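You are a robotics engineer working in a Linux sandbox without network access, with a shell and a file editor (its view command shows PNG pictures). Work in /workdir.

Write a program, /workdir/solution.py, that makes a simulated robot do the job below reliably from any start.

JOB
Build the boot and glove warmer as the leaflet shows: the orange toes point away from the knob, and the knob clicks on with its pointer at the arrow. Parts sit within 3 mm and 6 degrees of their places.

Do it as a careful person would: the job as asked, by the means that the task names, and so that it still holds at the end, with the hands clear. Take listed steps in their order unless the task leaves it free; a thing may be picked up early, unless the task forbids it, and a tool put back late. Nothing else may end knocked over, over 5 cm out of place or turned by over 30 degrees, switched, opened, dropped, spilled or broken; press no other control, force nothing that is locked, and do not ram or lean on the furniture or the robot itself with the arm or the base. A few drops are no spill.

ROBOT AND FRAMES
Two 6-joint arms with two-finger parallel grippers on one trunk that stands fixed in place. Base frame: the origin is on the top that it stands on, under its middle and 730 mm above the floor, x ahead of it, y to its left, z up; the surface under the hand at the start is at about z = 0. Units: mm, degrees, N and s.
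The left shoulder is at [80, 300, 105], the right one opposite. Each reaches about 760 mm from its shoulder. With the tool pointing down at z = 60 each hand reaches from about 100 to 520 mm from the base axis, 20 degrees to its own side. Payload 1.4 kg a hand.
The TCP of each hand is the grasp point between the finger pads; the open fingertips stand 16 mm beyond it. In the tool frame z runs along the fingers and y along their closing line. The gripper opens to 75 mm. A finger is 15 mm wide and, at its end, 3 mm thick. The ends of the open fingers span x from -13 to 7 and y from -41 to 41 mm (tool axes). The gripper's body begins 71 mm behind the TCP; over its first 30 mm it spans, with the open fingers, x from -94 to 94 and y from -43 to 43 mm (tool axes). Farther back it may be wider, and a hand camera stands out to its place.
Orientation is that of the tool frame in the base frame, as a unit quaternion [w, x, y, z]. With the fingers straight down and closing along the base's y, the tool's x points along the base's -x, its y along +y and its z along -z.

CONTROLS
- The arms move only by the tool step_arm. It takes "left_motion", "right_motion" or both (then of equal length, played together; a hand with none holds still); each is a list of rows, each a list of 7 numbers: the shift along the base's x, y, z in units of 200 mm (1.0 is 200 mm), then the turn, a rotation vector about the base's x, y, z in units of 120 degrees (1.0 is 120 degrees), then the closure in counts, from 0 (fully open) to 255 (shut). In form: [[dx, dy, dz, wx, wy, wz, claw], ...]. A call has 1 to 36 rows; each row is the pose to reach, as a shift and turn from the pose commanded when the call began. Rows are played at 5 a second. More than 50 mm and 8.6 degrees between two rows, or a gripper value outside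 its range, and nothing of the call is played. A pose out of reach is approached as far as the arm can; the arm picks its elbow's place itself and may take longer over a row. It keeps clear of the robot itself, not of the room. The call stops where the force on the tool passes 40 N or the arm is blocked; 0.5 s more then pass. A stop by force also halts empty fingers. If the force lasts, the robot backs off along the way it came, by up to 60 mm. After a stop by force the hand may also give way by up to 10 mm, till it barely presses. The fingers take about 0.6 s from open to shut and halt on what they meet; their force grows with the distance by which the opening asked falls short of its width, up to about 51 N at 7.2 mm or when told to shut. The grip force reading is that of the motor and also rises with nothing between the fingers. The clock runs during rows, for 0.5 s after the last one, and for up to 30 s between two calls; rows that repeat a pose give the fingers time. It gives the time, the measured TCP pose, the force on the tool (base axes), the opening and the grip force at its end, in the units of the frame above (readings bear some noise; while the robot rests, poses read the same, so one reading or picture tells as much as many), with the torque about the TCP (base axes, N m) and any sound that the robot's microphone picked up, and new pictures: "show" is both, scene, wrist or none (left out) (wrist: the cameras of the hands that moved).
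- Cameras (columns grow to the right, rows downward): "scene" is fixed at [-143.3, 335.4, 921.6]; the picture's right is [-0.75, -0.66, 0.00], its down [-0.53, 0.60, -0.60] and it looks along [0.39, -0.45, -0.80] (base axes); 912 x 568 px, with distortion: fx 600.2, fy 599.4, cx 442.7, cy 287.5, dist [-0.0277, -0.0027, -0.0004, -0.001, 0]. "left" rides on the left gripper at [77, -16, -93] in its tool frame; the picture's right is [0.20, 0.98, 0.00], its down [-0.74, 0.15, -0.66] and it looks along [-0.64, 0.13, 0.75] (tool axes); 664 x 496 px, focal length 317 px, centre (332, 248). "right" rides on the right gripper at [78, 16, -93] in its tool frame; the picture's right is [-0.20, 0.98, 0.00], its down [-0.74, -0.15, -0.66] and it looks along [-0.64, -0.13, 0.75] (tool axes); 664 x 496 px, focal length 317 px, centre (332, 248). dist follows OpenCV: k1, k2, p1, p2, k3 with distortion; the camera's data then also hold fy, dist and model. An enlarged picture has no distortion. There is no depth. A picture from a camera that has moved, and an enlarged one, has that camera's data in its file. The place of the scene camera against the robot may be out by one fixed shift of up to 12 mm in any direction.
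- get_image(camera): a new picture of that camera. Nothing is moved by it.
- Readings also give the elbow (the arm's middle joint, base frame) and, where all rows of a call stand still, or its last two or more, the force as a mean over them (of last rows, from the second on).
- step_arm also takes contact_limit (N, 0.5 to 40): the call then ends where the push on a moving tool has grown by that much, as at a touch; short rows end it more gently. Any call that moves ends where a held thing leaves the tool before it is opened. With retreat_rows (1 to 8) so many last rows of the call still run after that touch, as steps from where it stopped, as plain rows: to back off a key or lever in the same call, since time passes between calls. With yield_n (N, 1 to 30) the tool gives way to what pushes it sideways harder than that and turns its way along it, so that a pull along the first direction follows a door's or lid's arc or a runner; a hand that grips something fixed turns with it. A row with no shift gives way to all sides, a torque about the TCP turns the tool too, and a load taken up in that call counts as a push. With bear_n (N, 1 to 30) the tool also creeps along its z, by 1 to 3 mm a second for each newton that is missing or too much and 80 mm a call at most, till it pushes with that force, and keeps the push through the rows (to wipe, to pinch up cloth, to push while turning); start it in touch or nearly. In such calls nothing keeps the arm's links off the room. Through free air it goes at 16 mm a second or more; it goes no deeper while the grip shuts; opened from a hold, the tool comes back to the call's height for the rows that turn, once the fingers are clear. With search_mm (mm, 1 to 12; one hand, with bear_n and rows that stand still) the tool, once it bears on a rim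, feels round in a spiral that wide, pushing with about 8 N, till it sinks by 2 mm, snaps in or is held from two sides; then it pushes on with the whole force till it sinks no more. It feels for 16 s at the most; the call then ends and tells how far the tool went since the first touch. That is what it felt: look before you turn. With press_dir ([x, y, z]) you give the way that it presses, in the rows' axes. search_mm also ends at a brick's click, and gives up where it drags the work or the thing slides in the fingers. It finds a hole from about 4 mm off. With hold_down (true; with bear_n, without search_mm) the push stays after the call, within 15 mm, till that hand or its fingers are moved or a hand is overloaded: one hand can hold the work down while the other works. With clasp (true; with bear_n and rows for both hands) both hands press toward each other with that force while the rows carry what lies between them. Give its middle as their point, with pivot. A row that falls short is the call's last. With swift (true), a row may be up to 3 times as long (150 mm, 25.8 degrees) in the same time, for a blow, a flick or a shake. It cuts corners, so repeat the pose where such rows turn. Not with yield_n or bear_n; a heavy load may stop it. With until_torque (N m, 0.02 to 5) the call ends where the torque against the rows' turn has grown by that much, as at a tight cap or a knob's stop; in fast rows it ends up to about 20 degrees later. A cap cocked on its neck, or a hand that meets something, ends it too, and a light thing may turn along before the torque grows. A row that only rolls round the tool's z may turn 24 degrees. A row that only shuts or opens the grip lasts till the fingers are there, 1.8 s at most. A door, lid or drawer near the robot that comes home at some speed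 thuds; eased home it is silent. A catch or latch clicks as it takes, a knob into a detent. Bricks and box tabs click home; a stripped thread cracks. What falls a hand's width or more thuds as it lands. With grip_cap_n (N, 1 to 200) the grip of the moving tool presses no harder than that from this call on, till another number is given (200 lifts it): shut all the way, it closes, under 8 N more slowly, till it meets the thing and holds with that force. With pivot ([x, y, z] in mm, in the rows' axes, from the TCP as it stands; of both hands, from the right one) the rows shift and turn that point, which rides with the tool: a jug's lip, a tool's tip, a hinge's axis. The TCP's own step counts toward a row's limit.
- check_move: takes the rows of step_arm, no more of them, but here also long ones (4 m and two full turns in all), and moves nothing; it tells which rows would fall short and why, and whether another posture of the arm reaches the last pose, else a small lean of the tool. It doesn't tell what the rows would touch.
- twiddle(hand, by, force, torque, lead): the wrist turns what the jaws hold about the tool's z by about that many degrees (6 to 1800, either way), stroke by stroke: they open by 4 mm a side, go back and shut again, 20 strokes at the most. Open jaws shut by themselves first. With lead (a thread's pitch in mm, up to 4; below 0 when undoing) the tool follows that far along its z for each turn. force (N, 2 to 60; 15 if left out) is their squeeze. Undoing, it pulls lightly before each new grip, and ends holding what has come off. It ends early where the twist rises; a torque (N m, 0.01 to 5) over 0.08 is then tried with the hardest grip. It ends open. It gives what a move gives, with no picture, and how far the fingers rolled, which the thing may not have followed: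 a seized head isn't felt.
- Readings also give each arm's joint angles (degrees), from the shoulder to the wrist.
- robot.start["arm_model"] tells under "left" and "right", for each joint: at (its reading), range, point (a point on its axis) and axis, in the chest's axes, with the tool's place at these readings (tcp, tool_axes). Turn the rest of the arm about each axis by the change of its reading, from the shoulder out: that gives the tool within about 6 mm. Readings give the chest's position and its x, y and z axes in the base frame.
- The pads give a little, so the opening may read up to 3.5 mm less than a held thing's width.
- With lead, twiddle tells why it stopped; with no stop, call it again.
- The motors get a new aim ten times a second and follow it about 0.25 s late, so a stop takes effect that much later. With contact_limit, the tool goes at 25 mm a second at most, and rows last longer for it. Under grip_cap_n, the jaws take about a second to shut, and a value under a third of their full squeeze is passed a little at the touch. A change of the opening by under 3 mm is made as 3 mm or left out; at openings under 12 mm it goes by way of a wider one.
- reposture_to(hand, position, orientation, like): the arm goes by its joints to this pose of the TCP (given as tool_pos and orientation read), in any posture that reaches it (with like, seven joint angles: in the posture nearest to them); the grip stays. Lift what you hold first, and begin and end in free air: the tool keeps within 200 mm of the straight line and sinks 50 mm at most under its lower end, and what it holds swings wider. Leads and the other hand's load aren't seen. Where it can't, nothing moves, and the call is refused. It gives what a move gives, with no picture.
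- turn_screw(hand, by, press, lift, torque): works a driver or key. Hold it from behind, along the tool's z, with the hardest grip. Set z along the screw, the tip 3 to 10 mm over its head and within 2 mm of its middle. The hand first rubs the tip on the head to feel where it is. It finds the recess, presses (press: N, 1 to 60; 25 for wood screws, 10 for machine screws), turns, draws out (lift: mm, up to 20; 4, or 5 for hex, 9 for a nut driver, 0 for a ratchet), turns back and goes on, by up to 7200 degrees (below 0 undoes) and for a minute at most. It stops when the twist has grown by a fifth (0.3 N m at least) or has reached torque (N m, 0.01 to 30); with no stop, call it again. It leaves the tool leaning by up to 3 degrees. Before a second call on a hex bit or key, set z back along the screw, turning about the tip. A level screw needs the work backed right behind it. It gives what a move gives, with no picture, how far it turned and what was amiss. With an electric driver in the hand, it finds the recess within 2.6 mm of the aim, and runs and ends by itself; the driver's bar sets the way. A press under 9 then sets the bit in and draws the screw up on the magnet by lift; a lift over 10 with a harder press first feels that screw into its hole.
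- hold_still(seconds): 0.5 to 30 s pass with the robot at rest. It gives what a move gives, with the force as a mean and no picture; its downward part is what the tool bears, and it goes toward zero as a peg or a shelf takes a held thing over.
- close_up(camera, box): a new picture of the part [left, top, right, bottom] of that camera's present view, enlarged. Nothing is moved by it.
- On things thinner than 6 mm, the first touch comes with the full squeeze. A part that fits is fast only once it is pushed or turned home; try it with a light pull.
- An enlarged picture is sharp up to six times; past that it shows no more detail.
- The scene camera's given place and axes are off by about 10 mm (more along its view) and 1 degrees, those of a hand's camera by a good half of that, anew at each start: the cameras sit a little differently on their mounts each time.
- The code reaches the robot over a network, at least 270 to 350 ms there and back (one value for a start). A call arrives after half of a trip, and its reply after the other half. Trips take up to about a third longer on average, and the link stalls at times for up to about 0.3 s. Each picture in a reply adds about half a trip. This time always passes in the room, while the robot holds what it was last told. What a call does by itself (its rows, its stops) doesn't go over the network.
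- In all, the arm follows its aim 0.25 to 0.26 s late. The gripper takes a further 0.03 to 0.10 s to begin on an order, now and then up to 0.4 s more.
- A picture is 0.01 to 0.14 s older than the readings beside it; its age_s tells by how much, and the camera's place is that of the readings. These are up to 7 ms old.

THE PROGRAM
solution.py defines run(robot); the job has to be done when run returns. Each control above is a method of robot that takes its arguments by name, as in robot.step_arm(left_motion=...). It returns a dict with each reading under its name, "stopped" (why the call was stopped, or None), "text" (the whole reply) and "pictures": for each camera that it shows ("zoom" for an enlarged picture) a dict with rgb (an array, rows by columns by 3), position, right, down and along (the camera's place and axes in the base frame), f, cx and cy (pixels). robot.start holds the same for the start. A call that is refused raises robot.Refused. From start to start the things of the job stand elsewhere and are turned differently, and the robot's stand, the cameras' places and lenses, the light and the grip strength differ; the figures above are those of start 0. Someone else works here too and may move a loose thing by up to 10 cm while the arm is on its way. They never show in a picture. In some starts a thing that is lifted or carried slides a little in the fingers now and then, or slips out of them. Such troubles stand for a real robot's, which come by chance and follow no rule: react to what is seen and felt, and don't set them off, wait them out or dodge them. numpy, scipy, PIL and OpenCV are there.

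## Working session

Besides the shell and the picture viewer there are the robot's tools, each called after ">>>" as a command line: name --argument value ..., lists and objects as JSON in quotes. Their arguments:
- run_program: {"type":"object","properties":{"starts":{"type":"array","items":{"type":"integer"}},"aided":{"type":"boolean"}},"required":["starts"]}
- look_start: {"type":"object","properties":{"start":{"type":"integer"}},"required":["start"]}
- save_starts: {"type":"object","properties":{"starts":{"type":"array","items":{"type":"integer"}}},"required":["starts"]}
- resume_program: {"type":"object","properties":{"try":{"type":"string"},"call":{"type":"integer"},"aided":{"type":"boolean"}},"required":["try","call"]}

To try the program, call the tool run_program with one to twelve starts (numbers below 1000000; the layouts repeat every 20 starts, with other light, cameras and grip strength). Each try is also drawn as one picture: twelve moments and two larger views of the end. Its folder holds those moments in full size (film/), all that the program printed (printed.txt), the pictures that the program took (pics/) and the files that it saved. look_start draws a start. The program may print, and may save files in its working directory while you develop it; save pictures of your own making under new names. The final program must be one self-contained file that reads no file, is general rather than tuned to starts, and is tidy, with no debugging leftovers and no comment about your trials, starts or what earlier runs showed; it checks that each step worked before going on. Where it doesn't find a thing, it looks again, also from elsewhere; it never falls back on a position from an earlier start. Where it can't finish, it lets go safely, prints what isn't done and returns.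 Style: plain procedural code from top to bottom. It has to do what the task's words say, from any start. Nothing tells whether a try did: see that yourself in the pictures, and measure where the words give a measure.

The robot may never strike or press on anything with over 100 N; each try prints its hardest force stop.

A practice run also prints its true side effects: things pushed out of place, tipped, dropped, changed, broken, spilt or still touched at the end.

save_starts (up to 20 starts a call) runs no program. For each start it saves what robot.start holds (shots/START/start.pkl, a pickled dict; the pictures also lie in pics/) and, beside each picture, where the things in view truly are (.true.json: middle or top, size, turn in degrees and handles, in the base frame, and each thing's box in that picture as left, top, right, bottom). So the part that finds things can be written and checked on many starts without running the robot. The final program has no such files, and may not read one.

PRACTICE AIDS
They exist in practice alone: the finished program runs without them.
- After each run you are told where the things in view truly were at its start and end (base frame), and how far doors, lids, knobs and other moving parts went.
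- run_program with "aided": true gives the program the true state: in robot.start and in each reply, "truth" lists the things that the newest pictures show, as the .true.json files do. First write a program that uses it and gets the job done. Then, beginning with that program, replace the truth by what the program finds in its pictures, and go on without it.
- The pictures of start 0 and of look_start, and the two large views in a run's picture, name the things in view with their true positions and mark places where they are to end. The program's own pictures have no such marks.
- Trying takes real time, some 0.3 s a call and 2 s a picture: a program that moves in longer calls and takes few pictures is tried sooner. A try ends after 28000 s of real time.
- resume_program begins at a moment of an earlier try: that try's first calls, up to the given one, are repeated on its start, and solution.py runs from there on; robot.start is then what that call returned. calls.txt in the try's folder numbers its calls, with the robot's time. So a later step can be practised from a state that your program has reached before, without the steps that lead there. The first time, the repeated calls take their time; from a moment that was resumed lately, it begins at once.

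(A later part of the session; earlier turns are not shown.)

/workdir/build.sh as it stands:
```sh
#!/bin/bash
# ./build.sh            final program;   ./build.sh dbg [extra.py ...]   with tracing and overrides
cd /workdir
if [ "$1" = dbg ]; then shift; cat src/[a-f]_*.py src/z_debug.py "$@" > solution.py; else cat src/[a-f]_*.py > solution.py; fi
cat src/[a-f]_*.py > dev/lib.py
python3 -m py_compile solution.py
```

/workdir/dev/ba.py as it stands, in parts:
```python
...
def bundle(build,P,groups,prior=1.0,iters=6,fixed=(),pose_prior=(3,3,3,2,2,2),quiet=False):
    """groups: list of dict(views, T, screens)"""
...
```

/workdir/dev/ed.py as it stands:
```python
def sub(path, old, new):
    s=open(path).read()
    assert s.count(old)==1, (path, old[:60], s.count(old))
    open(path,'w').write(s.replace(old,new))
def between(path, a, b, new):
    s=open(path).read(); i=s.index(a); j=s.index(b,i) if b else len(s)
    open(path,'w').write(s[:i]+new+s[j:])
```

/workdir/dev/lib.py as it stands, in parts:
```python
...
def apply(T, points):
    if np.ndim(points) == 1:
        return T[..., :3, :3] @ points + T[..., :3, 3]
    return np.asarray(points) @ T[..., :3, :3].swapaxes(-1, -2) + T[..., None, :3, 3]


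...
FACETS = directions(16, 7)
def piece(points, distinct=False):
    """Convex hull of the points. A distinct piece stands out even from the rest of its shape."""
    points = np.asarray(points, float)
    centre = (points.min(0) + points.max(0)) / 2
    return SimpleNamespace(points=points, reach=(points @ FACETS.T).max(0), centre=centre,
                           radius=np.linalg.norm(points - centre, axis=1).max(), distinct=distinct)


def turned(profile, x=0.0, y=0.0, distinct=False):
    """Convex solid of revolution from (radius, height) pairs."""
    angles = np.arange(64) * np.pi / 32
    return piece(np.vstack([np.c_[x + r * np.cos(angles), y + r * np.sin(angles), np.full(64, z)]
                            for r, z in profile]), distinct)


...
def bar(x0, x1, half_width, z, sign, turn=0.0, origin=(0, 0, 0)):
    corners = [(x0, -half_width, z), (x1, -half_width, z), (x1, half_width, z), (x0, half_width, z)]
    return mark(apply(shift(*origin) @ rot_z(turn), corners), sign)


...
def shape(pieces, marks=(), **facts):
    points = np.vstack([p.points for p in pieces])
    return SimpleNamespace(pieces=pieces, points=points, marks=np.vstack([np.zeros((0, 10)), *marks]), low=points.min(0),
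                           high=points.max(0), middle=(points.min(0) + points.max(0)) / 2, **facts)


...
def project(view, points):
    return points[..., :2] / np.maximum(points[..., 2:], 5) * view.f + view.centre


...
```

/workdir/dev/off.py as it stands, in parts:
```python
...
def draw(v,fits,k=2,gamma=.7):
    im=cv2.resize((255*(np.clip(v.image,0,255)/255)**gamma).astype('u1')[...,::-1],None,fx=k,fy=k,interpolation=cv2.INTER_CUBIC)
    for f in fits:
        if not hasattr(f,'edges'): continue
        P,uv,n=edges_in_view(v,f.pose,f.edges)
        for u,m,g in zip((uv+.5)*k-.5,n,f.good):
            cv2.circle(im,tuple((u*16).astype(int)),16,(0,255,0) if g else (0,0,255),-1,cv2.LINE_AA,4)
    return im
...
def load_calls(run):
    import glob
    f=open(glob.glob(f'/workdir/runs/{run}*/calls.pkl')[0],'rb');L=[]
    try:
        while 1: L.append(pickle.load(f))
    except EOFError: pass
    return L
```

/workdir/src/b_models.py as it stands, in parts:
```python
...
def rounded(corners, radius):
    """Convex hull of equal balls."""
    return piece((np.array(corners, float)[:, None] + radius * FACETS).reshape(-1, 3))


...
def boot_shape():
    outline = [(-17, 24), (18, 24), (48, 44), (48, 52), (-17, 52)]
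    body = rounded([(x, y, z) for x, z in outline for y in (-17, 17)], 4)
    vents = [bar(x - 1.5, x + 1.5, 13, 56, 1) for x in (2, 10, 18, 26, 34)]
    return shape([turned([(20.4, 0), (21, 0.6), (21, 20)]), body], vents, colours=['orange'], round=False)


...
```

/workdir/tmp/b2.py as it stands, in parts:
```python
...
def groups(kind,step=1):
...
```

View /workdir/tmp/b.png

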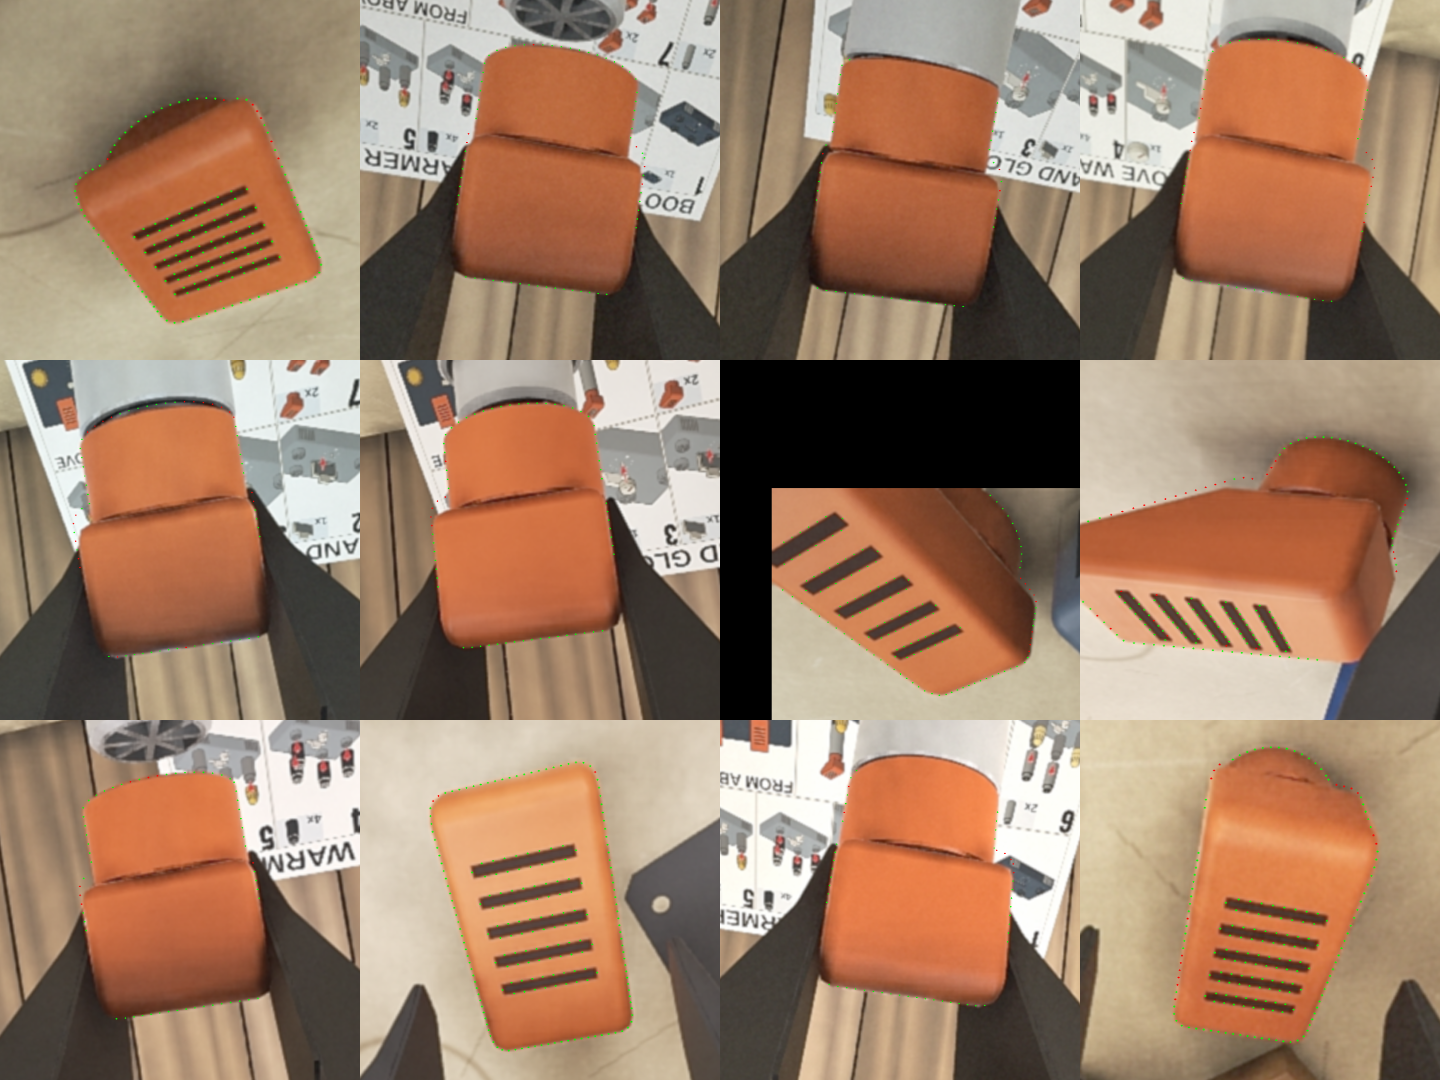

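```bash
cd /workdir && cat > tmp/b3.py <<'EOF'
import sys;sys.path.insert(0,'tmp');sys.path.insert(0,'dev')
from b2 import *
def boot(p):
    top=[(p.xt,p.zc),(p.xt,p.zd),(p.xe,p.zt),(p.xf,p.zt),(p.xh,p.zg)]
    pts=[(np.array([(x,y,z) for x,z in top for y in(-p.w,p.w)])[:,None]+p.r*FACETS).reshape(-1,3)]
    pts.append((np.array([(x,y,p.zb) for x in (p.xa,p.xb) for y in(-p.wb,p.wb)])[:,None]+p.rb*FACETS).reshape(-1,3))
    body=piece(np.vstack(pts))
    vents=[bar(p.v0+k*p.vp-p.vw,p.v0+k*p.vp+p.vw,p.vl,p.vz,1) for k in range(5)]
    return shape([turned([(p.rn-p.ch,0),(p.rn,p.ch),(p.rn,20)]),body],vents)
G=groups('boot nozzle');print(len(G))
P=dict(r=4.2,xh=-16.8,zb=22.5,xa=-19.5,xb=19.5,wb=19.5,rb=1.5,xt=47.5,zc=45,zd=49,xe=44,zt=51.5,xf=-14.5,zg=50,w=16.8,v0=.3,vp=8.05,vw=1.6,vl=13.1,vz=55.9,rn=21,ch=.6)
for k in range(2): P=bundle(boot,P,G,prior=2,iters=5,fixed=('rn','ch','rb'),pose_prior=(3,3,2,1.5,1.5,3))
F=[g['fits'][0] for g in G if g['fits']];print('share',np.percentile([f.good.mean() for f in F],[5,25,50,75]))
ims=[]
for f in F[::len(F)//12][:12]:
    v=f.view;c=project(v,apply(f.pose,(15,0,28)))*3;s=3*55*v.f/apply(f.pose,(15,0,28))[2]
    ims.append(cv2.warpAffine(draw(v,[f],3),np.array([[180/s,0,180-c[0]*180/s],[0,180/s,180-c[1]*180/s]]),(360,360),flags=cv2.INTER_AREA))
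cv2.imwrite('tmp/b.png',np.vstack([np.hstack(ims[i:i+4]) for i in (0,4,8)]))
EOF
OMP_NUM_THREADS=1 timeout 560 python3 tmp/b3.py
```

```text
185
median |res| mm 0.072 n 24678
r=4.53(0.03), xh=-17.75(0.04), zb=22.17(0.04), xa=-19.35(0.04), xb=14.62(0.18), wb=19.11(0.02), xt=46.12(0.05), zc=45.38(0.05), zd=49.16(0.04), xe=43.45(0.06), zt=51.07(0.03), xf=-15.24(0.06), zg=49.66(0.05), w=16.61(0.02), v0=-0.49(0.03), vp=8.09(0.01), vw=1.65(0.00), vl=13.17(0.01), vz=55.83(0.03)
median |res| mm 0.071 n 24690
r=4.51(0.03), xh=-17.85(0.04), zb=22.28(0.04), xa=-19.08(0.04), xb=14.27(0.19), wb=19.11(0.02), xt=46.12(0.05), zc=45.41(0.05), zd=48.86(0.05), xe=43.81(0.05), zt=51.06(0.03), xf=-15.23(0.07), zg=49.66(0.04), w=16.64(0.02), v0=-0.56(0.03), vp=8.10(0.01), vw=1.65(0.00), vl=13.18(0.01), vz=55.81(0.03)
share [0.7 0.9 0.9 1. ]
```

View /workdir/tmp/b.png

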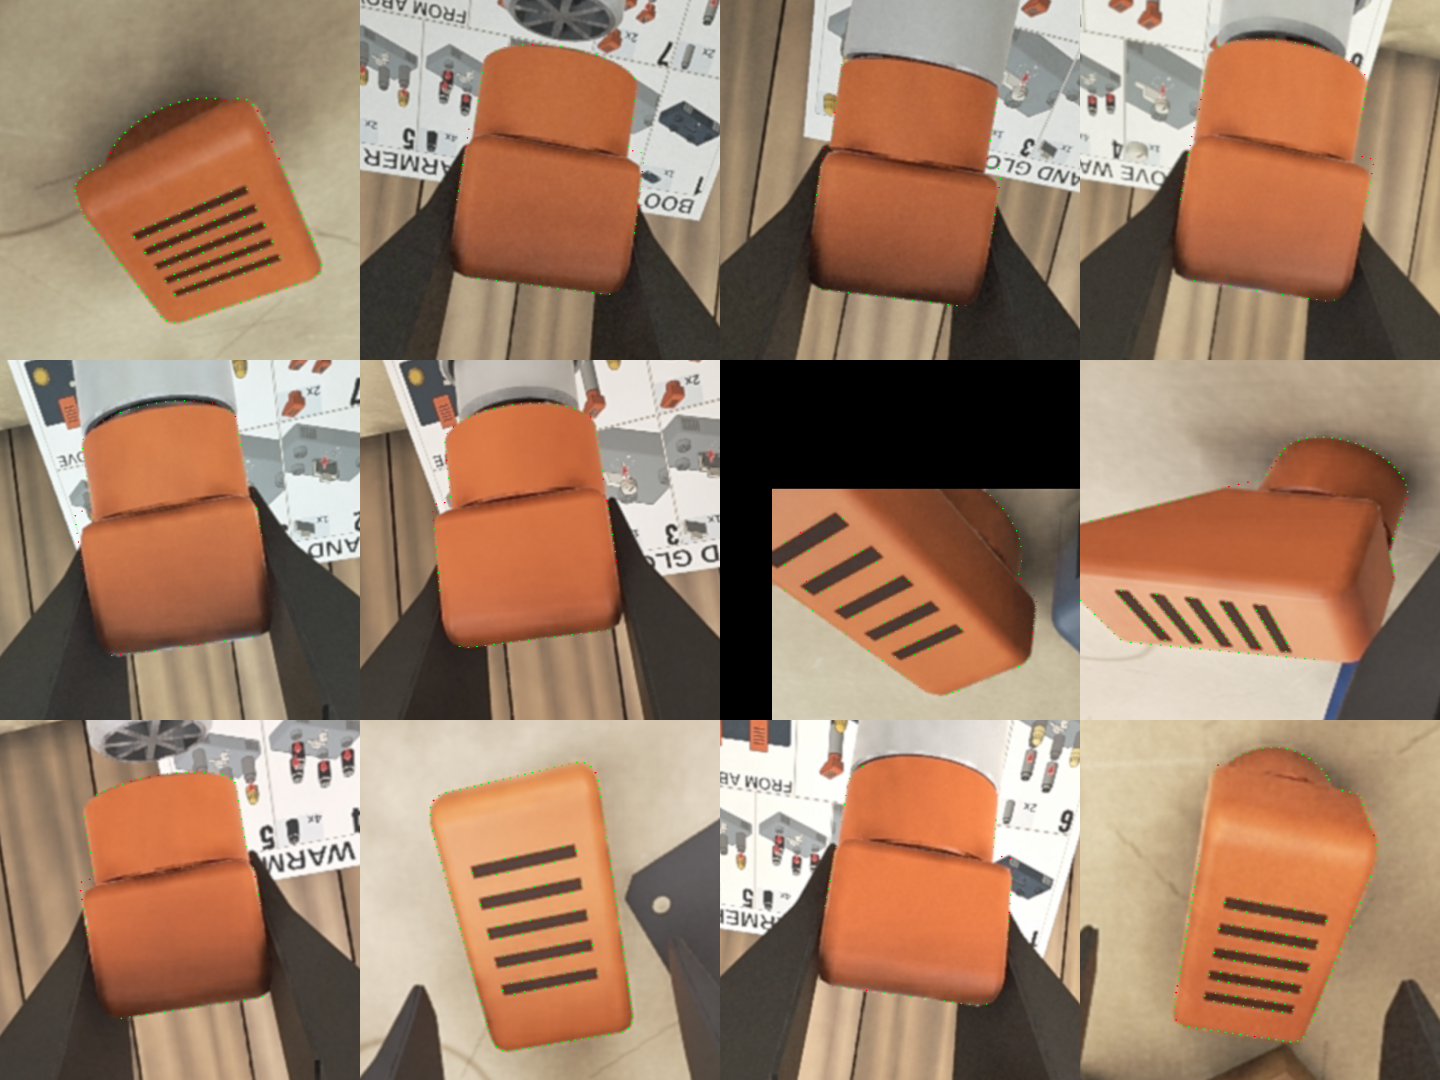

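```bash
cd /workdir && sed -i "s/^P=dict.*/P=dict(r=4.5,xh=-17,zb=23,xa=-18,xb=15,wb=18.5,rb=2.5,xt=47,zc=45.4,zd=49,xe=44.5,zt=51.3,xf=-14.5,zg=50,w=16.6,v0=.3,vp=8.05,vw=1.6,vl=13.1,vz=55.9,rn=21,ch=.6)/; s/fixed=('rn','ch','rb')/fixed=()/" tmp/b3.py && OMP_NUM_THREADS=1 timeout 560 python3 tmp/b3.py
```

```text
185
median |res| mm 0.070 n 24620
r=4.53(0.03), xh=-17.88(0.05), zb=23.75(0.08), xa=-17.66(0.08), xb=14.18(0.22), wb=17.16(0.10), rb=3.75(0.11), xt=46.11(0.06), zc=45.75(0.07), zd=48.77(0.09), xe=43.93(0.06), zt=51.31(0.06), xf=-15.25(0.06), zg=49.85(0.07), w=16.62(0.03), v0=-0.53(0.03), vp=8.09(0.01), vw=1.65(0.00), vl=13.17(0.02), vz=56.12(0.06), rn=21.04(0.02), ch=0.95(0.04)
median |res| mm 0.069 n 24655
r=4.48(0.03), xh=-18.01(0.05), zb=24.64(0.08), xa=-17.48(0.08), xb=14.81(0.21), wb=16.74(0.09), rb=4.20(0.11), xt=46.13(0.06), zc=45.82(0.07), zd=47.93(0.11), xe=44.04(0.06), zt=51.34(0.06), xf=-15.39(0.07), zg=49.88(0.07), w=16.68(0.03), v0=-0.60(0.03), vp=8.10(0.01), vw=1.65(0.00), vl=13.17(0.02), vz=56.14(0.06), rn=21.04(0.02), ch=0.99(0.04)
share [0.8 0.9 0.9 1. ]
```

```bash
cd /workdir && ls runs/011_start44 | grep -v look | head; cat > tmp/b4.py <<'EOF'
import sys;sys.path.insert(0,'dev')
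from off import *
for r in ('011_start44','011_start45','011_start46','011_start51'):
    L=load_calls(r)
    for n,name,kw,rep in L[::-1]:
        tr=rep.get('truth') or []
        b=[t for t in tr if t['name']=='boot nozzle' and t['centre'][2]>200];l=[t for t in tr if t['name']=='long tube' and t['centre'][2]>150]
        if len(b)==2 and len(l)==2:
            for t in b+l: print(r,n,t['name'],t['centre'],t['size'],t['yaw'],t['tilt'])
            break
EOF
python3 tmp/b4.py
```

```text
calls.pkl
calls.txt
film
film.png
pics
printed.txt
solution.py
trace.txt
011_start44 436 boot nozzle [313.0, -6.0, 258.0] [42.0, 73.0, 56.0] -90.0 0
011_start44 436 boot nozzle [312.0, 105.0, 258.0] [42.0, 73.0, 56.0] -90.0 0
011_start44 436 long tube [298.0, -6.0, 189.0] [42.0, 42.0, 118.0] -103.0 0
011_start44 436 long tube [297.0, 105.0, 189.0] [42.0, 42.0, 118.0] -136.0 0
011_start45 453 boot nozzle [313.0, 55.0, 258.0] [42.0, 73.0, 56.0] -90.0 0
011_start45 453 boot nozzle [312.0, -54.0, 258.0] [42.0, 73.0, 56.0] -90.0 0
011_start45 453 long tube [298.0, 55.0, 189.0] [42.0, 42.0, 118.0] 55.0 0
011_start45 453 long tube [298.0, -54.0, 189.0] [42.0, 42.0, 118.0] 174.0 0
011_start46 428 boot nozzle [313.0, -255.0, 258.0] [42.0, 73.0, 56.0] -91.0 0
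011_start46 428 boot nozzle [313.0, -145.0, 258.0] [42.0, 73.0, 56.0] -90.0 0
011_start46 428 long tube [298.0, -255.0, 189.0] [42.0, 42.0, 118.0] -38.0 0
011_start46 428 long tube [298.0, -145.0, 189.0] [42.0, 42.0, 118.0] 176.0 0
011_start51 397 boot nozzle [263.0, -405.0, 258.0] [42.0, 73.0, 56.0] -90.0 0
011_start51 397 boot nozzle [263.0, -295.0, 258.0] [42.0, 73.0, 56.0] -90.0 0
011_start51 397 long tube [248.0, -405.0, 189.0] [42.0, 42.0, 118.0] 15.0 0
011_start51 397 long tube [248.0, -295.0, 189.0] [42.0, 42.0, 118.0] -101.0 0
```

```bash
cd /workdir && python3 - <<'EOF'
import sys;sys.path.insert(0,'dev')
from ed import *
between('src/b_models.py','def boot_shape','def filter_shape','''def boot_shape():
    outline = [(-17.2, 24.8), (15.4, 24.8), (46.6, 45.9), (46.6, 48.2), (44.5, 51.4), (-14.9, 51.4), (-17.4, 49.9)]
    body = rounded([(x, y, z) for x, z in outline for y in (-16.6, 16.6)], 4.5)
    vents = [bar(x - 1.65, x + 1.65, 13.15, 56.1, 1) for x in 8.08 * np.arange(5)]
    return shape([turned([(20, 0), (21, 1), (21, 21)]), body], vents, colours=['orange'], round=False)


''')
EOF
./build.sh dbg; free -m; cat tmp/sum.py
```

```text
               total        used        free      shared  buff/cache   available
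Mem:            3984         342        3493          13         379        3641
Swap:              0           0           0
import sys,re,glob
# compact summary of traces: sum.py run-prefix
for f in sorted(glob.glob(f'runs/{sys.argv[1]}*/trace.txt')):
    print('==',f);L=open(f).read().split('\n');cur='';n=0;la=0
    for l in L:
        if l.startswith(('PICK','SET_DOWN','TROUBLE','done')) or l.startswith('PUSH_HOME'):
            if la: cur+=' look_at*%d'%la;la=0
            if l.startswith('PUSH'): cur+=' |PUSH '+l.split()[1];continue
            if cur: print(cur);n+=1
            cur=re.sub(r'\s+',' ',l)[:75]
            if n>45: break
        elif l.startswith('LOOK_AT'): la+=1
        elif 'bear_n' in l and ' part ' in l:
            z=float(re.search(r'part \[(.*?)\]',l).group(1).split()[2]);cur+=' %s%s:%.1f'%('S' if 'search' in l else '',re.search(r'bear_n=(\d+)',l).group(1),z)+('♪' if 'sound' in l.lower() or 'click' in l else '')
        elif l.startswith('SEATED'): cur+=' => '+re.sub(r'\s+',' ',re.sub(r'est-true.*?true','T',l[l.index('[') if 'None' not in l else 7:]))
    print(cur)
```

>>> run_program --starts '[54,55,56,57,58,59,67,68]' --aided true

```text
start 54: the program ran to its end; ended at 410 s after 179 calls; force stops 0; side effects: none; picture: runs/013_start54/film.png
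truly, at the start (base frame, mm): short tube middle [412.0, 118.0, 44.0], turned -83.0 degrees; short tube middle [450.0, 204.0, 44.0], turned -144.0 degrees; short tube middle [191.0, -338.0, 44.0], turned 46.0 degrees; short tube middle [116.0, 44.0, 44.0], turned 36.0 degrees; long tube middle [188.0, 400.0, 59.0], turned -70.0 degrees; boot nozzle middle [449.0, 321.0, 28.0], turned -158.0 degrees; glove nozzle middle [153.0, 488.0, 32.0], turned 72.0 degrees; long tube middle [259.0, -121.0, 59.0], turned 41.0 degrees; boot nozzle middle [273.0, -257.0, 28.0], turned -71.0 degrees; glove nozzle middle [112.0, -90.0, 32.0], turned -99.0 degrees; air filter middle [229.0, 303.0, 36.0], turned 33.0 degrees; filter rest middle [229.0, 303.0, 9.0], turned 33.0 degrees; snow boot box middle [400.0, -495.0, 60.0], turned -88.0 degrees; warmer base middle [255.0, 100.0, 39.0], turned -90.0 degrees; leaflet middle [615.0, 29.0, 133.0], turned -93.0 degrees; boot liner box middle [700.0, -500.0, 80.0], turned -99.0 degrees
truly, at the end (base frame, mm): short tube middle [412.0, 118.0, 44.0], turned -83.0 degrees; short tube middle [450.0, 204.0, 44.0], turned -144.0 degrees; short tube middle [191.0, -338.0, 44.0], turned 46.0 degrees; short tube middle [116.0, 44.0, 44.0], turned 36.0 degrees; long tube middle [188.0, 400.0, 59.0], turned -70.0 degrees; boot nozzle middle [449.0, 321.0, 28.0], turned -158.0 degrees; glove nozzle middle [153.0, 488.0, 32.0], turned 72.0 degrees; long tube middle [259.0, -121.0, 59.0], turned 41.0 degrees; boot nozzle middle [273.0, -257.0, 28.0], turned -71.0 degrees; glove nozzle middle [112.0, -90.0, 32.0], turned -99.0 degrees; air filter middle [251.0, 100.0, 51.0], turned -90.0 degrees; timer knob middle [356.0, -214.0, 9.0], turned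 115.0 degrees; work glove box middle [400.0, 695.0, 40.0], turned -92.0 degrees; snow boot box middle [400.0, -495.0, 60.0], turned -88.0 degrees; filter rest middle [229.0, 303.0, 9.0], turned 34.0 degrees
knob: the right arm has no clear way
knob: no hand can take a knob
knob: no hand can take a knob
knob: no hand can take a knob
knob: no hand can take a knob
knob: no hand can take a knob
knob: no hand can take a knob
knob: no hand can take a knob
knob: no hand can take a knob
<run_path>.Failure: a knob could not be fitted
done 1 calls 179 looks 54 real 727 s cpu 133

start 55: the program ran to its end; ended at 752 s after 398 calls; force stops 0; side effects: none; picture: runs/013_start55/film.png
truly, at the start (base frame, mm): short tube middle [459.0, 318.0, 44.0], turned 152.0 degrees; short tube middle [390.0, 529.0, 44.0], turned 45.0 degrees; short tube middle [400.0, -233.0, 44.0], turned 110.0 degrees; short tube middle [480.0, 55.0, 44.0], turned 178.0 degrees; long tube middle [425.0, 191.0, 59.0], turned 23.0 degrees; boot nozzle middle [127.0, 528.0, 28.0], turned 67.0 degrees; glove nozzle middle [235.0, 566.0, 32.0], turned 171.0 degrees; long tube middle [191.0, 16.0, 59.0], turned 144.0 degrees; boot nozzle middle [258.0, -214.0, 28.0], turned -118.0 degrees; glove nozzle middle [226.0, -118.0, 32.0], turned 16.0 degrees; air filter middle [197.0, 391.0, 36.0], turned -20.0 degrees; timer knob middle [372.0, 55.0, 9.0], turned -164.0 degrees; warmer base middle [255.0, 200.0, 39.0], turned -90.0 degrees; snow boot box middle [402.0, -400.0, 60.0], turned -87.0 degrees; filter rest middle [197.0, 391.0, 9.0], turned -20.0 degrees; leaflet middle [630.0, 192.0, 133.0], turned -92.0 degrees
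truly, at the end (base frame, mm): short tube middle [296.0, 145.0, 104.0], turned -133.0 degrees; short tube middle [297.0, 255.0, 104.0], turned -1.0 degrees; short tube middle [218.0, 103.0, 104.0], turned 140.0 degrees; short tube middle [219.0, 298.0, 104.0], turned -137.0 degrees; long tube middle [297.0, 255.0, 189.0], turned 84.0 degrees; boot nozzle middle [312.0, 255.0, 258.0], turned -91.0 degrees; glove nozzle middle [219.0, 103.0, 162.0], turned 49.0 degrees; long tube middle [296.0, 145.0, 189.0], turned 131.0 degrees; boot nozzle middle [312.0, 145.0, 258.0], turned -90.0 degrees; glove nozzle middle [219.0, 298.0, 162.0], turned 15.0 degrees; air filter middle [250.0, 201.0, 51.0], turned -90.0 degrees; filter rest middle [197.0, 391.0, 9.0], turned -20.0 degrees; work glove box middle [400.0, 795.0, 40.0], turned -92.0 degrees
done 12 calls 398 looks 112 real 1459 s cpu 53

start 56: the program ran to its end; ended at 789 s after 397 calls; force stops 0; side effects: none; picture: runs/013_start56/film.png
truly, at the start (base frame, mm): short tube middle [105.0, 88.0, 44.0], turned -52.0 degrees; short tube middle [334.0, 224.0, 44.0], turned -65.0 degrees; short tube middle [212.0, -445.0, 44.0], turned -72.0 degrees; short tube middle [460.0, -489.0, 44.0], turned -166.0 degrees; long tube middle [224.0, 124.0, 59.0], turned 81.0 degrees; boot nozzle middle [63.0, -123.0, 28.0], turned 25.0 degrees; glove nozzle middle [389.0, -166.0, 32.0], turned 145.0 degrees; long tube middle [314.0, -404.0, 59.0], turned 133.0 degrees; boot nozzle middle [355.0, -544.0, 28.0], turned 86.0 degrees; glove nozzle middle [395.0, -256.0, 32.0], turned 5.0 degrees; air filter middle [249.0, -26.0, 36.0], turned 9.0 degrees; timer knob middle [179.0, -587.0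, 9.0], turned 21.0 degrees; work glove box middle [400.0, 395.0, 40.0], turned -92.0 degrees; snow boot box middle [400.0, -795.0, 60.0], turned -88.0 degrees; flower pot middle [680.0, 420.0, 60.0], turned -90.0 degrees; filter rest middle [249.0, -26.0, 9.0], turned 9.0 degrees
truly, at the end (base frame, mm): short tube middle [297.0, -145.0, 104.0], turned -111.0 degrees; short tube middle [220.0, -297.0, 104.0], turned -170.0 degrees; short tube middle [297.0, -255.0, 104.0], turned 3.0 degrees; short tube middle [219.0, -103.0, 104.0], turned -31.0 degrees; long tube middle [298.0, -145.0, 189.0], turned 37.0 degrees; boot nozzle middle [312.0, -255.0, 258.0], turned -90.0 degrees; glove nozzle middle [219.0, -103.0, 162.0], turned 160.0 degrees; long tube middle [298.0, -255.0, 189.0], turned 148.0 degrees; boot nozzle middle [313.0, -145.0, 258.0], turned -91.0 degrees; glove nozzle middle [220.0, -297.0, 162.0], turned -40.0 degrees; air filter middle [251.0, -200.0, 52.0], turned 90.0 degrees; timer knob middle [209.0, -200.0, 69.0], turned -89.0 degrees; snow boot box middle [400.0, -795.0, 60.0], turned -88.0 degrees
done 12 calls 397 looks 122 real 1372 s cpu 67

start 57: the program ran to its end; ended at 233 s after 83 calls; force stops 0; side effects: none; picture: runs/013_start57/film.png
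truly, at the start (base frame, mm): short tube middle [453.0, 258.0, 44.0], turned 21.0 degrees; short tube middle [148.0, 471.0, 44.0], turned 129.0 degrees; short tube middle [407.0, -57.0, 44.0], turned -45.0 degrees; short tube middle [188.0, -205.0, 44.0], turned -146.0 degrees; long tube middle [406.0, 84.0, 59.0], turned -121.0 degrees; boot nozzle middle [321.0, 318.0, 28.0], turned -43.0 degrees; glove nozzle middle [414.0, 376.0, 32.0], turned -95.0 degrees; long tube middle [193.0, -115.0, 59.0], turned 160.0 degrees; boot nozzle middle [86.0, 110.0, 28.0], turned 105.0 degrees; glove nozzle middle [358.0, -301.0, 32.0], turned -120.0 degrees; air filter middle [206.0, 294.0, 36.0], turned 14.0 degrees; timer knob middle [82.0, -57.0, 9.0], turned -174.0 degrees; snow boot box middle [400.0, -495.0, 60.0], turned -88.0 degrees; filter rest middle [206.0, 294.0, 9.0], turned 14.0 degrees; warmer base middle [255.0, 100.0, 39.0], turned -90.0 degrees; leaflet middle [594.0, -13.0, 133.0], turned -95.0 degrees
truly, at the end (base frame, mm): short tube middle [453.0, 258.0, 44.0], turned 21.0 degrees; short tube middle [148.0, 471.0, 44.0], turned 129.0 degrees; short tube middle [407.0, -57.0, 44.0], turned -45.0 degrees; short tube middle [188.0, -205.0, 44.0], turned -146.0 degrees; long tube middle [406.0, 84.0, 59.0], turned -121.0 degrees; boot nozzle middle [321.0, 318.0, 28.0], turned -43.0 degrees; glove nozzle middle [414.0, 376.0, 32.0], turned -95.0 degrees; long tube middle [193.0, -115.0, 59.0], turned 160.0 degrees; boot nozzle middle [86.0, 110.0, 28.0], turned 105.0 degrees; glove nozzle middle [358.0, -301.0, 32.0], turned -120.0 degrees; air filter middle [251.0, 100.0, 51.0], turned -90.0 degrees; timer knob middle [23.0, -93.0, 9.0], turned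 174.0 degrees; warmer base middle [255.0, 100.0, 39.0], turned -90.0 degrees; snow boot box middle [400.0, -495.0, 60.0], turned -88.0 degrees
knob: no hand can take a knob
knob: no hand can take a knob
knob: no hand can take a knob
knob: the right arm has no clear way
knob: the right arm has no clear way
knob: no hand can take a knob
knob: no hand can take a knob
knob: no hand can take a knob
knob: no hand can take a knob
<run_path>.Failure: a knob could not be fitted
done 1 calls 83 looks 25 real 426 s cpu 112

start 58: the program ran to its end; ended at 133 s after 41 calls; force stops 0; side effects: none; picture: runs/013_start58/film.png
truly, at the start (base frame, mm): short tube middle [191.0, 149.0, 44.0], turned -44.0 degrees; short tube middle [414.0, 31.0, 44.0], turned 165.0 degrees; short tube middle [158.0, -561.0, 44.0], turned -65.0 degrees; short tube middle [113.0, -676.0, 44.0], turned -85.0 degrees; long tube middle [208.0, 6.0, 59.0], turned 164.0 degrees; boot nozzle middle [107.0, 92.0, 28.0], turned -23.0 degrees; long tube middle [12.0, -432.0, 59.0], turned 142.0 degrees; boot nozzle middle [336.0, -352.0, 28.0], turned -170.0 degrees; glove nozzle middle [165.0, -433.0, 32.0], turned 13.0 degrees; air filter middle [51.0, -109.0, 36.0], turned 4.0 degrees; timer knob middle [340.0, -538.0, 9.0], turned 84.0 degrees; work glove box middle [350.0, 345.0, 40.0], turned -92.0 degrees; leaflet middle [506.0, -374.0, 133.0], turned -89.0 degrees; warmer base middle [205.0, -250.0, 39.0], turned -90.0 degrees; flower pot middle [630.0, 370.0, 60.0], turned -90.0 degrees; filter rest middle [51.0, -109.0, 9.0], turned 4.0 degrees
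truly, at the end (base frame, mm): short tube middle [191.0, 149.0, 44.0], turned -44.0 degrees; short tube middle [414.0, 31.0, 44.0], turned 165.0 degrees; short tube middle [158.0, -561.0, 44.0], turned -65.0 degrees; short tube middle [113.0, -676.0, 44.0], turned -85.0 degrees; long tube middle [208.0, 6.0, 59.0], turned 164.0 degrees; boot nozzle middle [107.0, 92.0, 28.0], turned -23.0 degrees; glove nozzle middle [325.0, -104.0, 32.0], turned 150.0 degrees; long tube middle [12.0, -432.0, 59.0], turned 142.0 degrees; boot nozzle middle [336.0, -352.0, 28.0], turned -170.0 degrees; glove nozzle middle [165.0, -433.0, 32.0], turned 13.0 degrees; air filter middle [51.0, -109.0, 36.0], turned 4.0 degrees; timer knob middle [340.0, -538.0, 9.0], turned 84.0 degrees; leaflet middle [506.0, -374.0, 133.0], turned -89.0 degrees; warmer base middle [205.0, -250.0, 39.0], turned -90.0 degrees; filter rest middle [51.0, -109.0, 9.0], turned 4.0 degrees
filter: no hand can take a filter
filter: no hand can take a filter
filter: no hand can take a filter
filter: no hand can take a filter
filter: no hand can take a filter
filter: no hand can take a filter
filter: no hand can take a filter
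filter: no hand can take a filter
filter: no hand can take a filter
<run_path>.Failure: a filter could not be fitted
done 0 calls 41 looks 15 real 246 s cpu 51

start 59: the program ran to its end; ended at 766 s after 393 calls; force stops 0; side effects: none; picture: runs/013_start59/film.png
truly, at the start (base frame, mm): short tube middle [404.0, 286.0, 44.0], turned -89.0 degrees; short tube middle [125.0, 105.0, 44.0], turned 65.0 degrees; short tube middle [195.0, -365.0, 44.0], turned 56.0 degrees; short tube middle [163.0, -206.0, 44.0], turned -45.0 degrees; long tube middle [397.0, 147.0, 59.0], turned 102.0 degrees; boot nozzle middle [0.0, 152.0, 28.0], turned -127.0 degrees; glove nozzle middle [453.0, 377.0, 32.0], turned 148.0 degrees; long tube middle [415.0, 77.0, 59.0], turned -97.0 degrees; boot nozzle middle [433.0, -262.0, 28.0], turned 11.0 degrees; glove nozzle middle [393.0, 2.0, 32.0], turned -160.0 degrees; air filter middle [226.0, 212.0, 36.0], turned 4.0 degrees; timer knob middle [307.0, -296.0, 9.0], turned 99.0 degrees; filter rest middle [226.0, 212.0, 9.0], turned 4.0 degrees; snow boot box middle [400.0, -595.0, 60.0], turned -88.0 degrees; work glove box middle [400.0, 595.0, 40.0], turned -92.0 degrees; leaflet middle [612.0, -39.0, 133.0], turned -82.0 degrees
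truly, at the end (base frame, mm): short tube middle [219.0, -97.0, 104.0], turned 178.0 degrees; short tube middle [297.0, -55.0, 104.0], turned 0.0 degrees; long tube middle [298.0, 55.0, 189.0], turned 87.0 degrees; boot nozzle middle [313.0, 55.0, 258.0], turned -90.0 degrees; glove nozzle middle [220.0, -98.0, 162.0], turned 72.0 degrees; long tube middle [297.0, -55.0, 189.0], turned -142.0 degrees; boot nozzle middle [312.0, -55.0, 258.0], turned -91.0 degrees; glove nozzle middle [220.0, 98.0, 162.0], turned 155.0 degrees; timer knob middle [209.0, 0.0, 69.0], turned -89.0 degrees; snow boot box middle [400.0, -595.0, 60.0], turned -88.0 degrees; work glove box middle [400.0, 595.0, 40.0], turned -92.0 degrees
done 12 calls 393 looks 116 real 1340 s cpu 60

start 67: the program ran to its end; ended at 856 s after 443 calls; force stops 0; side effects: none; picture: runs/013_start67/film.png
truly, at the start (base frame, mm): short tube middle [401.0, 366.0, 44.0], turned -60.0 degrees; short tube middle [54.0, 148.0, 44.0], turned -10.0 degrees; short tube middle [330.0, -141.0, 44.0], turned 152.0 degrees; short tube middle [208.0, -102.0, 44.0], turned 124.0 degrees; long tube middle [268.0, 629.0, 59.0], turned 82.0 degrees; boot nozzle middle [191.0, 511.0, 28.0], turned 97.0 degrees; glove nozzle middle [43.0, 473.0, 32.0], turned -108.0 degrees; long tube middle [219.0, 18.0, 59.0], turned 65.0 degrees; boot nozzle middle [194.0, -228.0, 28.0], turned 7.0 degrees; glove nozzle middle [296.0, -71.0, 32.0], turned -84.0 degrees; air filter middle [260.0, 369.0, 36.0], turned -1.0 degrees; snow boot box middle [337.0, -402.0, 60.0], turned -95.0 degrees; filter rest middle [260.0, 369.0, 9.0], turned -1.0 degrees; warmer base middle [205.0, 200.0, 39.0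], turned -90.0 degrees; leaflet middle [513.0, 76.0, 133.0], turned -93.0 degrees; boot liner box middle [650.0, -400.0, 80.0], turned -99.0 degrees
truly, at the end (base frame, mm): short tube middle [247.0, 145.0, 104.0], turned -119.0 degrees; short tube middle [169.0, 104.0, 104.0], turned -24.0 degrees; short tube middle [170.0, 297.0, 104.0], turned -102.0 degrees; short tube middle [247.0, 255.0, 104.0], turned 169.0 degrees; long tube middle [248.0, 145.0, 189.0], turned -23.0 degrees; boot nozzle middle [263.0, 255.0, 258.0], turned -89.0 degrees; glove nozzle middle [170.0, 297.0, 162.0], turned -109.0 degrees; long tube middle [247.0, 254.0, 189.0], turned 80.0 degrees; boot nozzle middle [262.0, 145.0, 258.0], turned -90.0 degrees; glove nozzle middle [169.0, 104.0, 162.0], turned -53.0 degrees; air filter middle [201.0, 200.0, 52.0], turned -90.0 degrees; work glove box middle [350.0, 795.0, 40.0], turned -92.0 degrees; filter rest middle [259.0, 369.0, 9.0], turned -1.0 degrees
done 12 calls 443 looks 129 real 1437 s cpu 79

start 68: the program ran to its end; ended at 411 s after 137 calls; force stops 0; side effects: none; picture: runs/013_start68/film.png
truly, at the start (base frame, mm): short tube middle [300.0, 98.0, 44.0], turned -155.0 degrees; short tube middle [414.0, 119.0, 44.0], turned 69.0 degrees; short tube middle [430.0, -365.0, 44.0], turned 92.0 degrees; short tube middle [448.0, -254.0, 44.0], turned 54.0 degrees; long tube middle [265.0, 198.0, 59.0], turned -31.0 degrees; boot nozzle middle [84.0, -113.0, 28.0], turned -177.0 degrees; glove nozzle middle [161.0, 43.0, 32.0], turned -108.0 degrees; long tube middle [302.0, -479.0, 59.0], turned -146.0 degrees; boot nozzle middle [214.0, -374.0, 28.0], turned 87.0 degrees; glove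 nozzle middle [459.0, -483.0, 32.0], turned 137.0 degrees; air filter middle [259.0, -15.0, 36.0], turned 9.0 degrees; timer knob middle [86.0, -462.0, 9.0], turned 70.0 degrees; work glove box middle [400.0, 395.0, 40.0], turned -92.0 degrees; flower pot middle [680.0, 420.0, 60.0], turned -90.0 degrees; snow boot box middle [400.0, -795.0, 60.0], turned -88.0 degrees; filter rest middle [259.0, -15.0, 9.0], turned 9.0 degrees
truly, at the end (base frame, mm): short tube middle [300.0, 98.0, 44.0], turned -155.0 degrees; short tube middle [414.0, 119.0, 44.0], turned 69.0 degrees; short tube middle [430.0, -365.0, 44.0], turned 92.0 degrees; short tube middle [448.0, -254.0, 44.0], turned 54.0 degrees; long tube middle [265.0, 198.0, 59.0], turned -31.0 degrees; boot nozzle middle [84.0, -113.0, 28.0], turned -177.0 degrees; glove nozzle middle [161.0, 43.0, 32.0], turned -108.0 degrees; long tube middle [302.0, -479.0, 59.0], turned -146.0 degrees; boot nozzle middle [214.0, -374.0, 28.0], turned 87.0 degrees; glove nozzle middle [459.0, -483.0, 32.0], turned 137.0 degrees; air filter middle [259.0, -15.0, 36.0], turned 9.0 degrees; timer knob middle [86.0, -462.0, 9.0], turned 70.0 degrees
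<run_path>.Trouble: the right arm was held up on its way
done 0 calls 137 looks 42 real 513 s cpu 53
```

```bash
cd /workdir; python3 tmp/sum.py 013_start54 | cut -c1-200 | head -20; grep -n "THING\|missing" runs/013_start54/trace.txt | cut -c1-150 | head -50
```

```text
== runs/013_start54/trace.txt
 look_at*1
PICK c31 filter left at [217. 300.7 303.2] tilt 6 |PUSH c45 8:52.1 16:34.4 22:18.7 1:19.2 => [ 0.1 -0. -1.8 -1. -0.1 0.3] 1.00/32 T [251.0, 100.0, 51.0] yaw -90.0 tilt 1 look_at*1
PICK c63 knob right at [ 143.4 -244.6 1411.7] tilt -6 |PUSH c76 8:44.7 16:42.2 22:41.3 28:36.2 30:35.2 1:41.6 |PUSH c95 8:46.9 16:42.3 22:41.3 28:36.2 30:35.7 1:41.8
SET_DOWN c112 [ 342.6 -216.7 0. ] 2:-9.1
PICK c124 knob right at [ 343. -216.9 25.7] tilt 0 look_at*14
TROUBLE c171 the right arm has no clear way look_at*2
TROUBLE c179 no hand can take a knob
TROUBLE c179 no hand can take a knob
TROUBLE c179 no hand can take a knob
TROUBLE c179 no hand can take a knob
TROUBLE c179 no hand can take a knob
TROUBLE c179 no hand can take a knob
TROUBLE c179 no hand can take a knob
TROUBLE c179 no hand can take a knob
done 1 calls 179 looks 54 real 727 s cpu 133
29:LOOK_AT c28 [ 245.  -126.1   59. ] missing {'long tube': 1}
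34:THING glove nozzle [142.2 486.    0. ] 
35:THING boot nozzle [434.9 329.4 291.9] 
36:THING short tube [439.9 199.6   0. ] 
37:THING long tube [176.7 397.    0. ] 
38:THING short tube [400.8 113.7   0. ] 
39:THING glove nozzle [ 97.8 -92.3   0. ] 
40:THING boot nozzle [ 246.7 -266.4   18.9] 
41:THING short tube [ 175.5 -345.1   -0. ] 
42:THING short tube [103.4  41.5   0. ] 
43:THING long tube [ 245.7 -125.8   -0. ] 
44:THING knob [ 143.3 -244.4 1054.4] 
45:THING base [242.5  96.1 359.6] 
46:THING filter [217.  300.7 303.2] 
47:missing {}
104:LOOK_AT c60 [ 143.3 -244.7    9. ] missing {'knob': 1}
236:LOOK_AT c129 [  18. -726.   25.] missing {'knob': 1}
244:LOOK_AT c134 [ 114. -729.   25.] missing {'knob': 1}
251:LOOK_AT c138 [ -48. -753.   25.] missing {'knob': 1}
256:LOOK_AT c140 [  63. -777.   25.] missing {'knob': 1}
263:LOOK_AT c144 [ -42. -687.   25.] missing {'knob': 1}
268:LOOK_AT c146 [  72. -681.   25.] missing {'knob': 1}
274:LOOK_AT c149 [   3. -354.   25.] missing {'knob': 1}
279:LOOK_AT c151 [ 147. -777.   25.] missing {'knob': 1}
284:LOOK_AT c153 [ 351.1 -804.5   14.9] missing {'knob': 1}
290:LOOK_AT c156 [ 468. -675.   25.] missing {'knob': 1}
298:LOOK_AT c161 [ 504. -765.   25.] missing {'knob': 1}
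304:LOOK_AT c164 [ 150. -681.   25.] missing {'knob': 1}
310:LOOK_AT c167 [   0. -786.   25.] missing {'knob': 1}
317:LOOK_AT c171 [-48. -39.  25.] missing {'knob': 1}
319:LOOK_AT c171 [ 384. -789.   25.] missing {'knob': 1}
326:LOOK_AT c175 [ 120. -741.   25.] missing {'knob': 1}
```

```bash
cd /workdir && grep -n "LOOK_AT\|TROUBLE\|Trouble" runs/013_start68/trace.txt | cut -c1-150 | head -40; tail -25 runs/013_start68/trace.txt | cut -c1-220
```

```text
29:LOOK_AT c28 [270.4 -18.6  36. ] missing {'filter': 1, 'knob': 1, 'long tube': 1}
36:LOOK_AT c33 [ 96. 726.  25.] missing {'knob': 1, 'long tube': 1}
43:LOOK_AT c38 [-18. 738.  25.] missing {'knob': 1, 'long tube': 1}
48:LOOK_AT c41 [120. 615.  25.] missing {'knob': 1, 'long tube': 1}
53:LOOK_AT c44 [201. 588.  25.] missing {'knob': 1, 'long tube': 1}
57:LOOK_AT c46 [ 45. 771.  25.] missing {'knob': 1, 'long tube': 1}
62:LOOK_AT c49 [144. 684.  25.] missing {'knob': 1, 'long tube': 1}
67:LOOK_AT c52 [141. 771.  25.] missing {'knob': 1, 'long tube': 1}
71:LOOK_AT c54 [-48. 681.  25.] missing {'knob': 1, 'long tube': 1}
75:LOOK_AT c56 [282. 261.  25.] missing {'knob': 1, 'long tube': 1}
80:LOOK_AT c59 [ 66. 666.  25.] missing {'knob': 1, 'long tube': 1}
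85:LOOK_AT c62 [-54. 576.  25.] missing {'knob': 1, 'long tube': 1}
90:LOOK_AT c65 [-57. 777.  25.] missing {'knob': 1, 'long tube': 1}
94:LOOK_AT c67 [ 66. 585.  25.] missing {'knob': 1, 'long tube': 1}
99:LOOK_AT c70 [-69. 360.  25.] missing {'knob': 1, 'long tube': 1}
103:LOOK_AT c72 [333. 168.  25.] missing {'knob': 1, 'long tube': 1}
110:LOOK_AT c77 [ 27. 705.  25.] missing {'knob': 1, 'long tube': 1}
117:LOOK_AT c82 [-72. 471.  25.] missing {'knob': 1, 'long tube': 1}
121:LOOK_AT c84 [-72. 267.  25.] missing {'knob': 1, 'long tube': 1}
128:LOOK_AT c89 [-21. 621.  25.] missing {'knob': 1, 'long tube': 1}
135:LOOK_AT c94 [ -72. -384.   25.] missing {'knob': 1, 'long tube': 1}
143:LOOK_AT c100 [ -72. -117.   25.] missing {'knob': 1, 'long tube': 1}
152:LOOK_AT c107 [135. 564.  25.] missing {'knob': 1, 'long tube': 1}
157:LOOK_AT c110 [-72. 141.  25.] missing {'knob': 1, 'long tube': 1}
163:LOOK_AT c114 [105. 261.  25.] missing {'knob': 1, 'long tube': 1}
168:LOOK_AT c117 [278.5 195.   59. ] missing {'knob': 1, 'long tube': 1}
174:LOOK_AT c121 [ -75. -204.   25.] missing {'knob': 1}
178:LOOK_AT c123 [ -75. -492.   25.] missing {'knob': 1}
184:LOOK_AT c127 [ -75. -660.   25.] missing {'knob': 1}
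189:LOOK_AT c130 [105. 360.  25.] missing {'knob': 1}
195:LOOK_AT c134 [ -75. -294.   25.] missing {'knob': 1}
226:    raise Trouble(f'the {hand} arm was held up on its way')
227:<run_path>.Trouble: the right arm was held up on its way
    ~~~~~~^^^^^
  File "solution.py", line 1897, in survey
    _survey(job)
    ~~~~~~~^^^^^
  File "solution.py", line 1675, in survey
    find_all(job)
    ~~~~~~~~^^^^^
  File "solution.py", line 1346, in find_all
    view = look_at(job, spot)
  File "solution.py", line 1851, in outer
    r = inner(job, *a, **k)
  File "solution.py", line 1327, in look_at
    travel(job, hand, joints_for(job.state, hand, tool))
    ~~~~~~^^^^^^^^^^^^^^^^^^^^^^^^^^^^^^^^^^^^^^^^^^^^^^
  File "solution.py", line 1259, in travel
    follow(job, arm, find_route(job, arm, q)[1:])
    ~~~~~~^^^^^^^^^^^^^^^^^^^^^^^^^^^^^^^^^^^^^^^
  File "solution.py", line 1252, in follow
    refuse(job, hand, goal)
    ~~~~~~^^^^^^^^^^^^^^^^^
  File "solution.py", line 1158, in refuse
    raise Trouble(f'the {hand} arm was held up on its way')
<run_path>.Trouble: the right arm was held up on its way

done 0 calls 137 looks 42 real 513 s cpu 53
```

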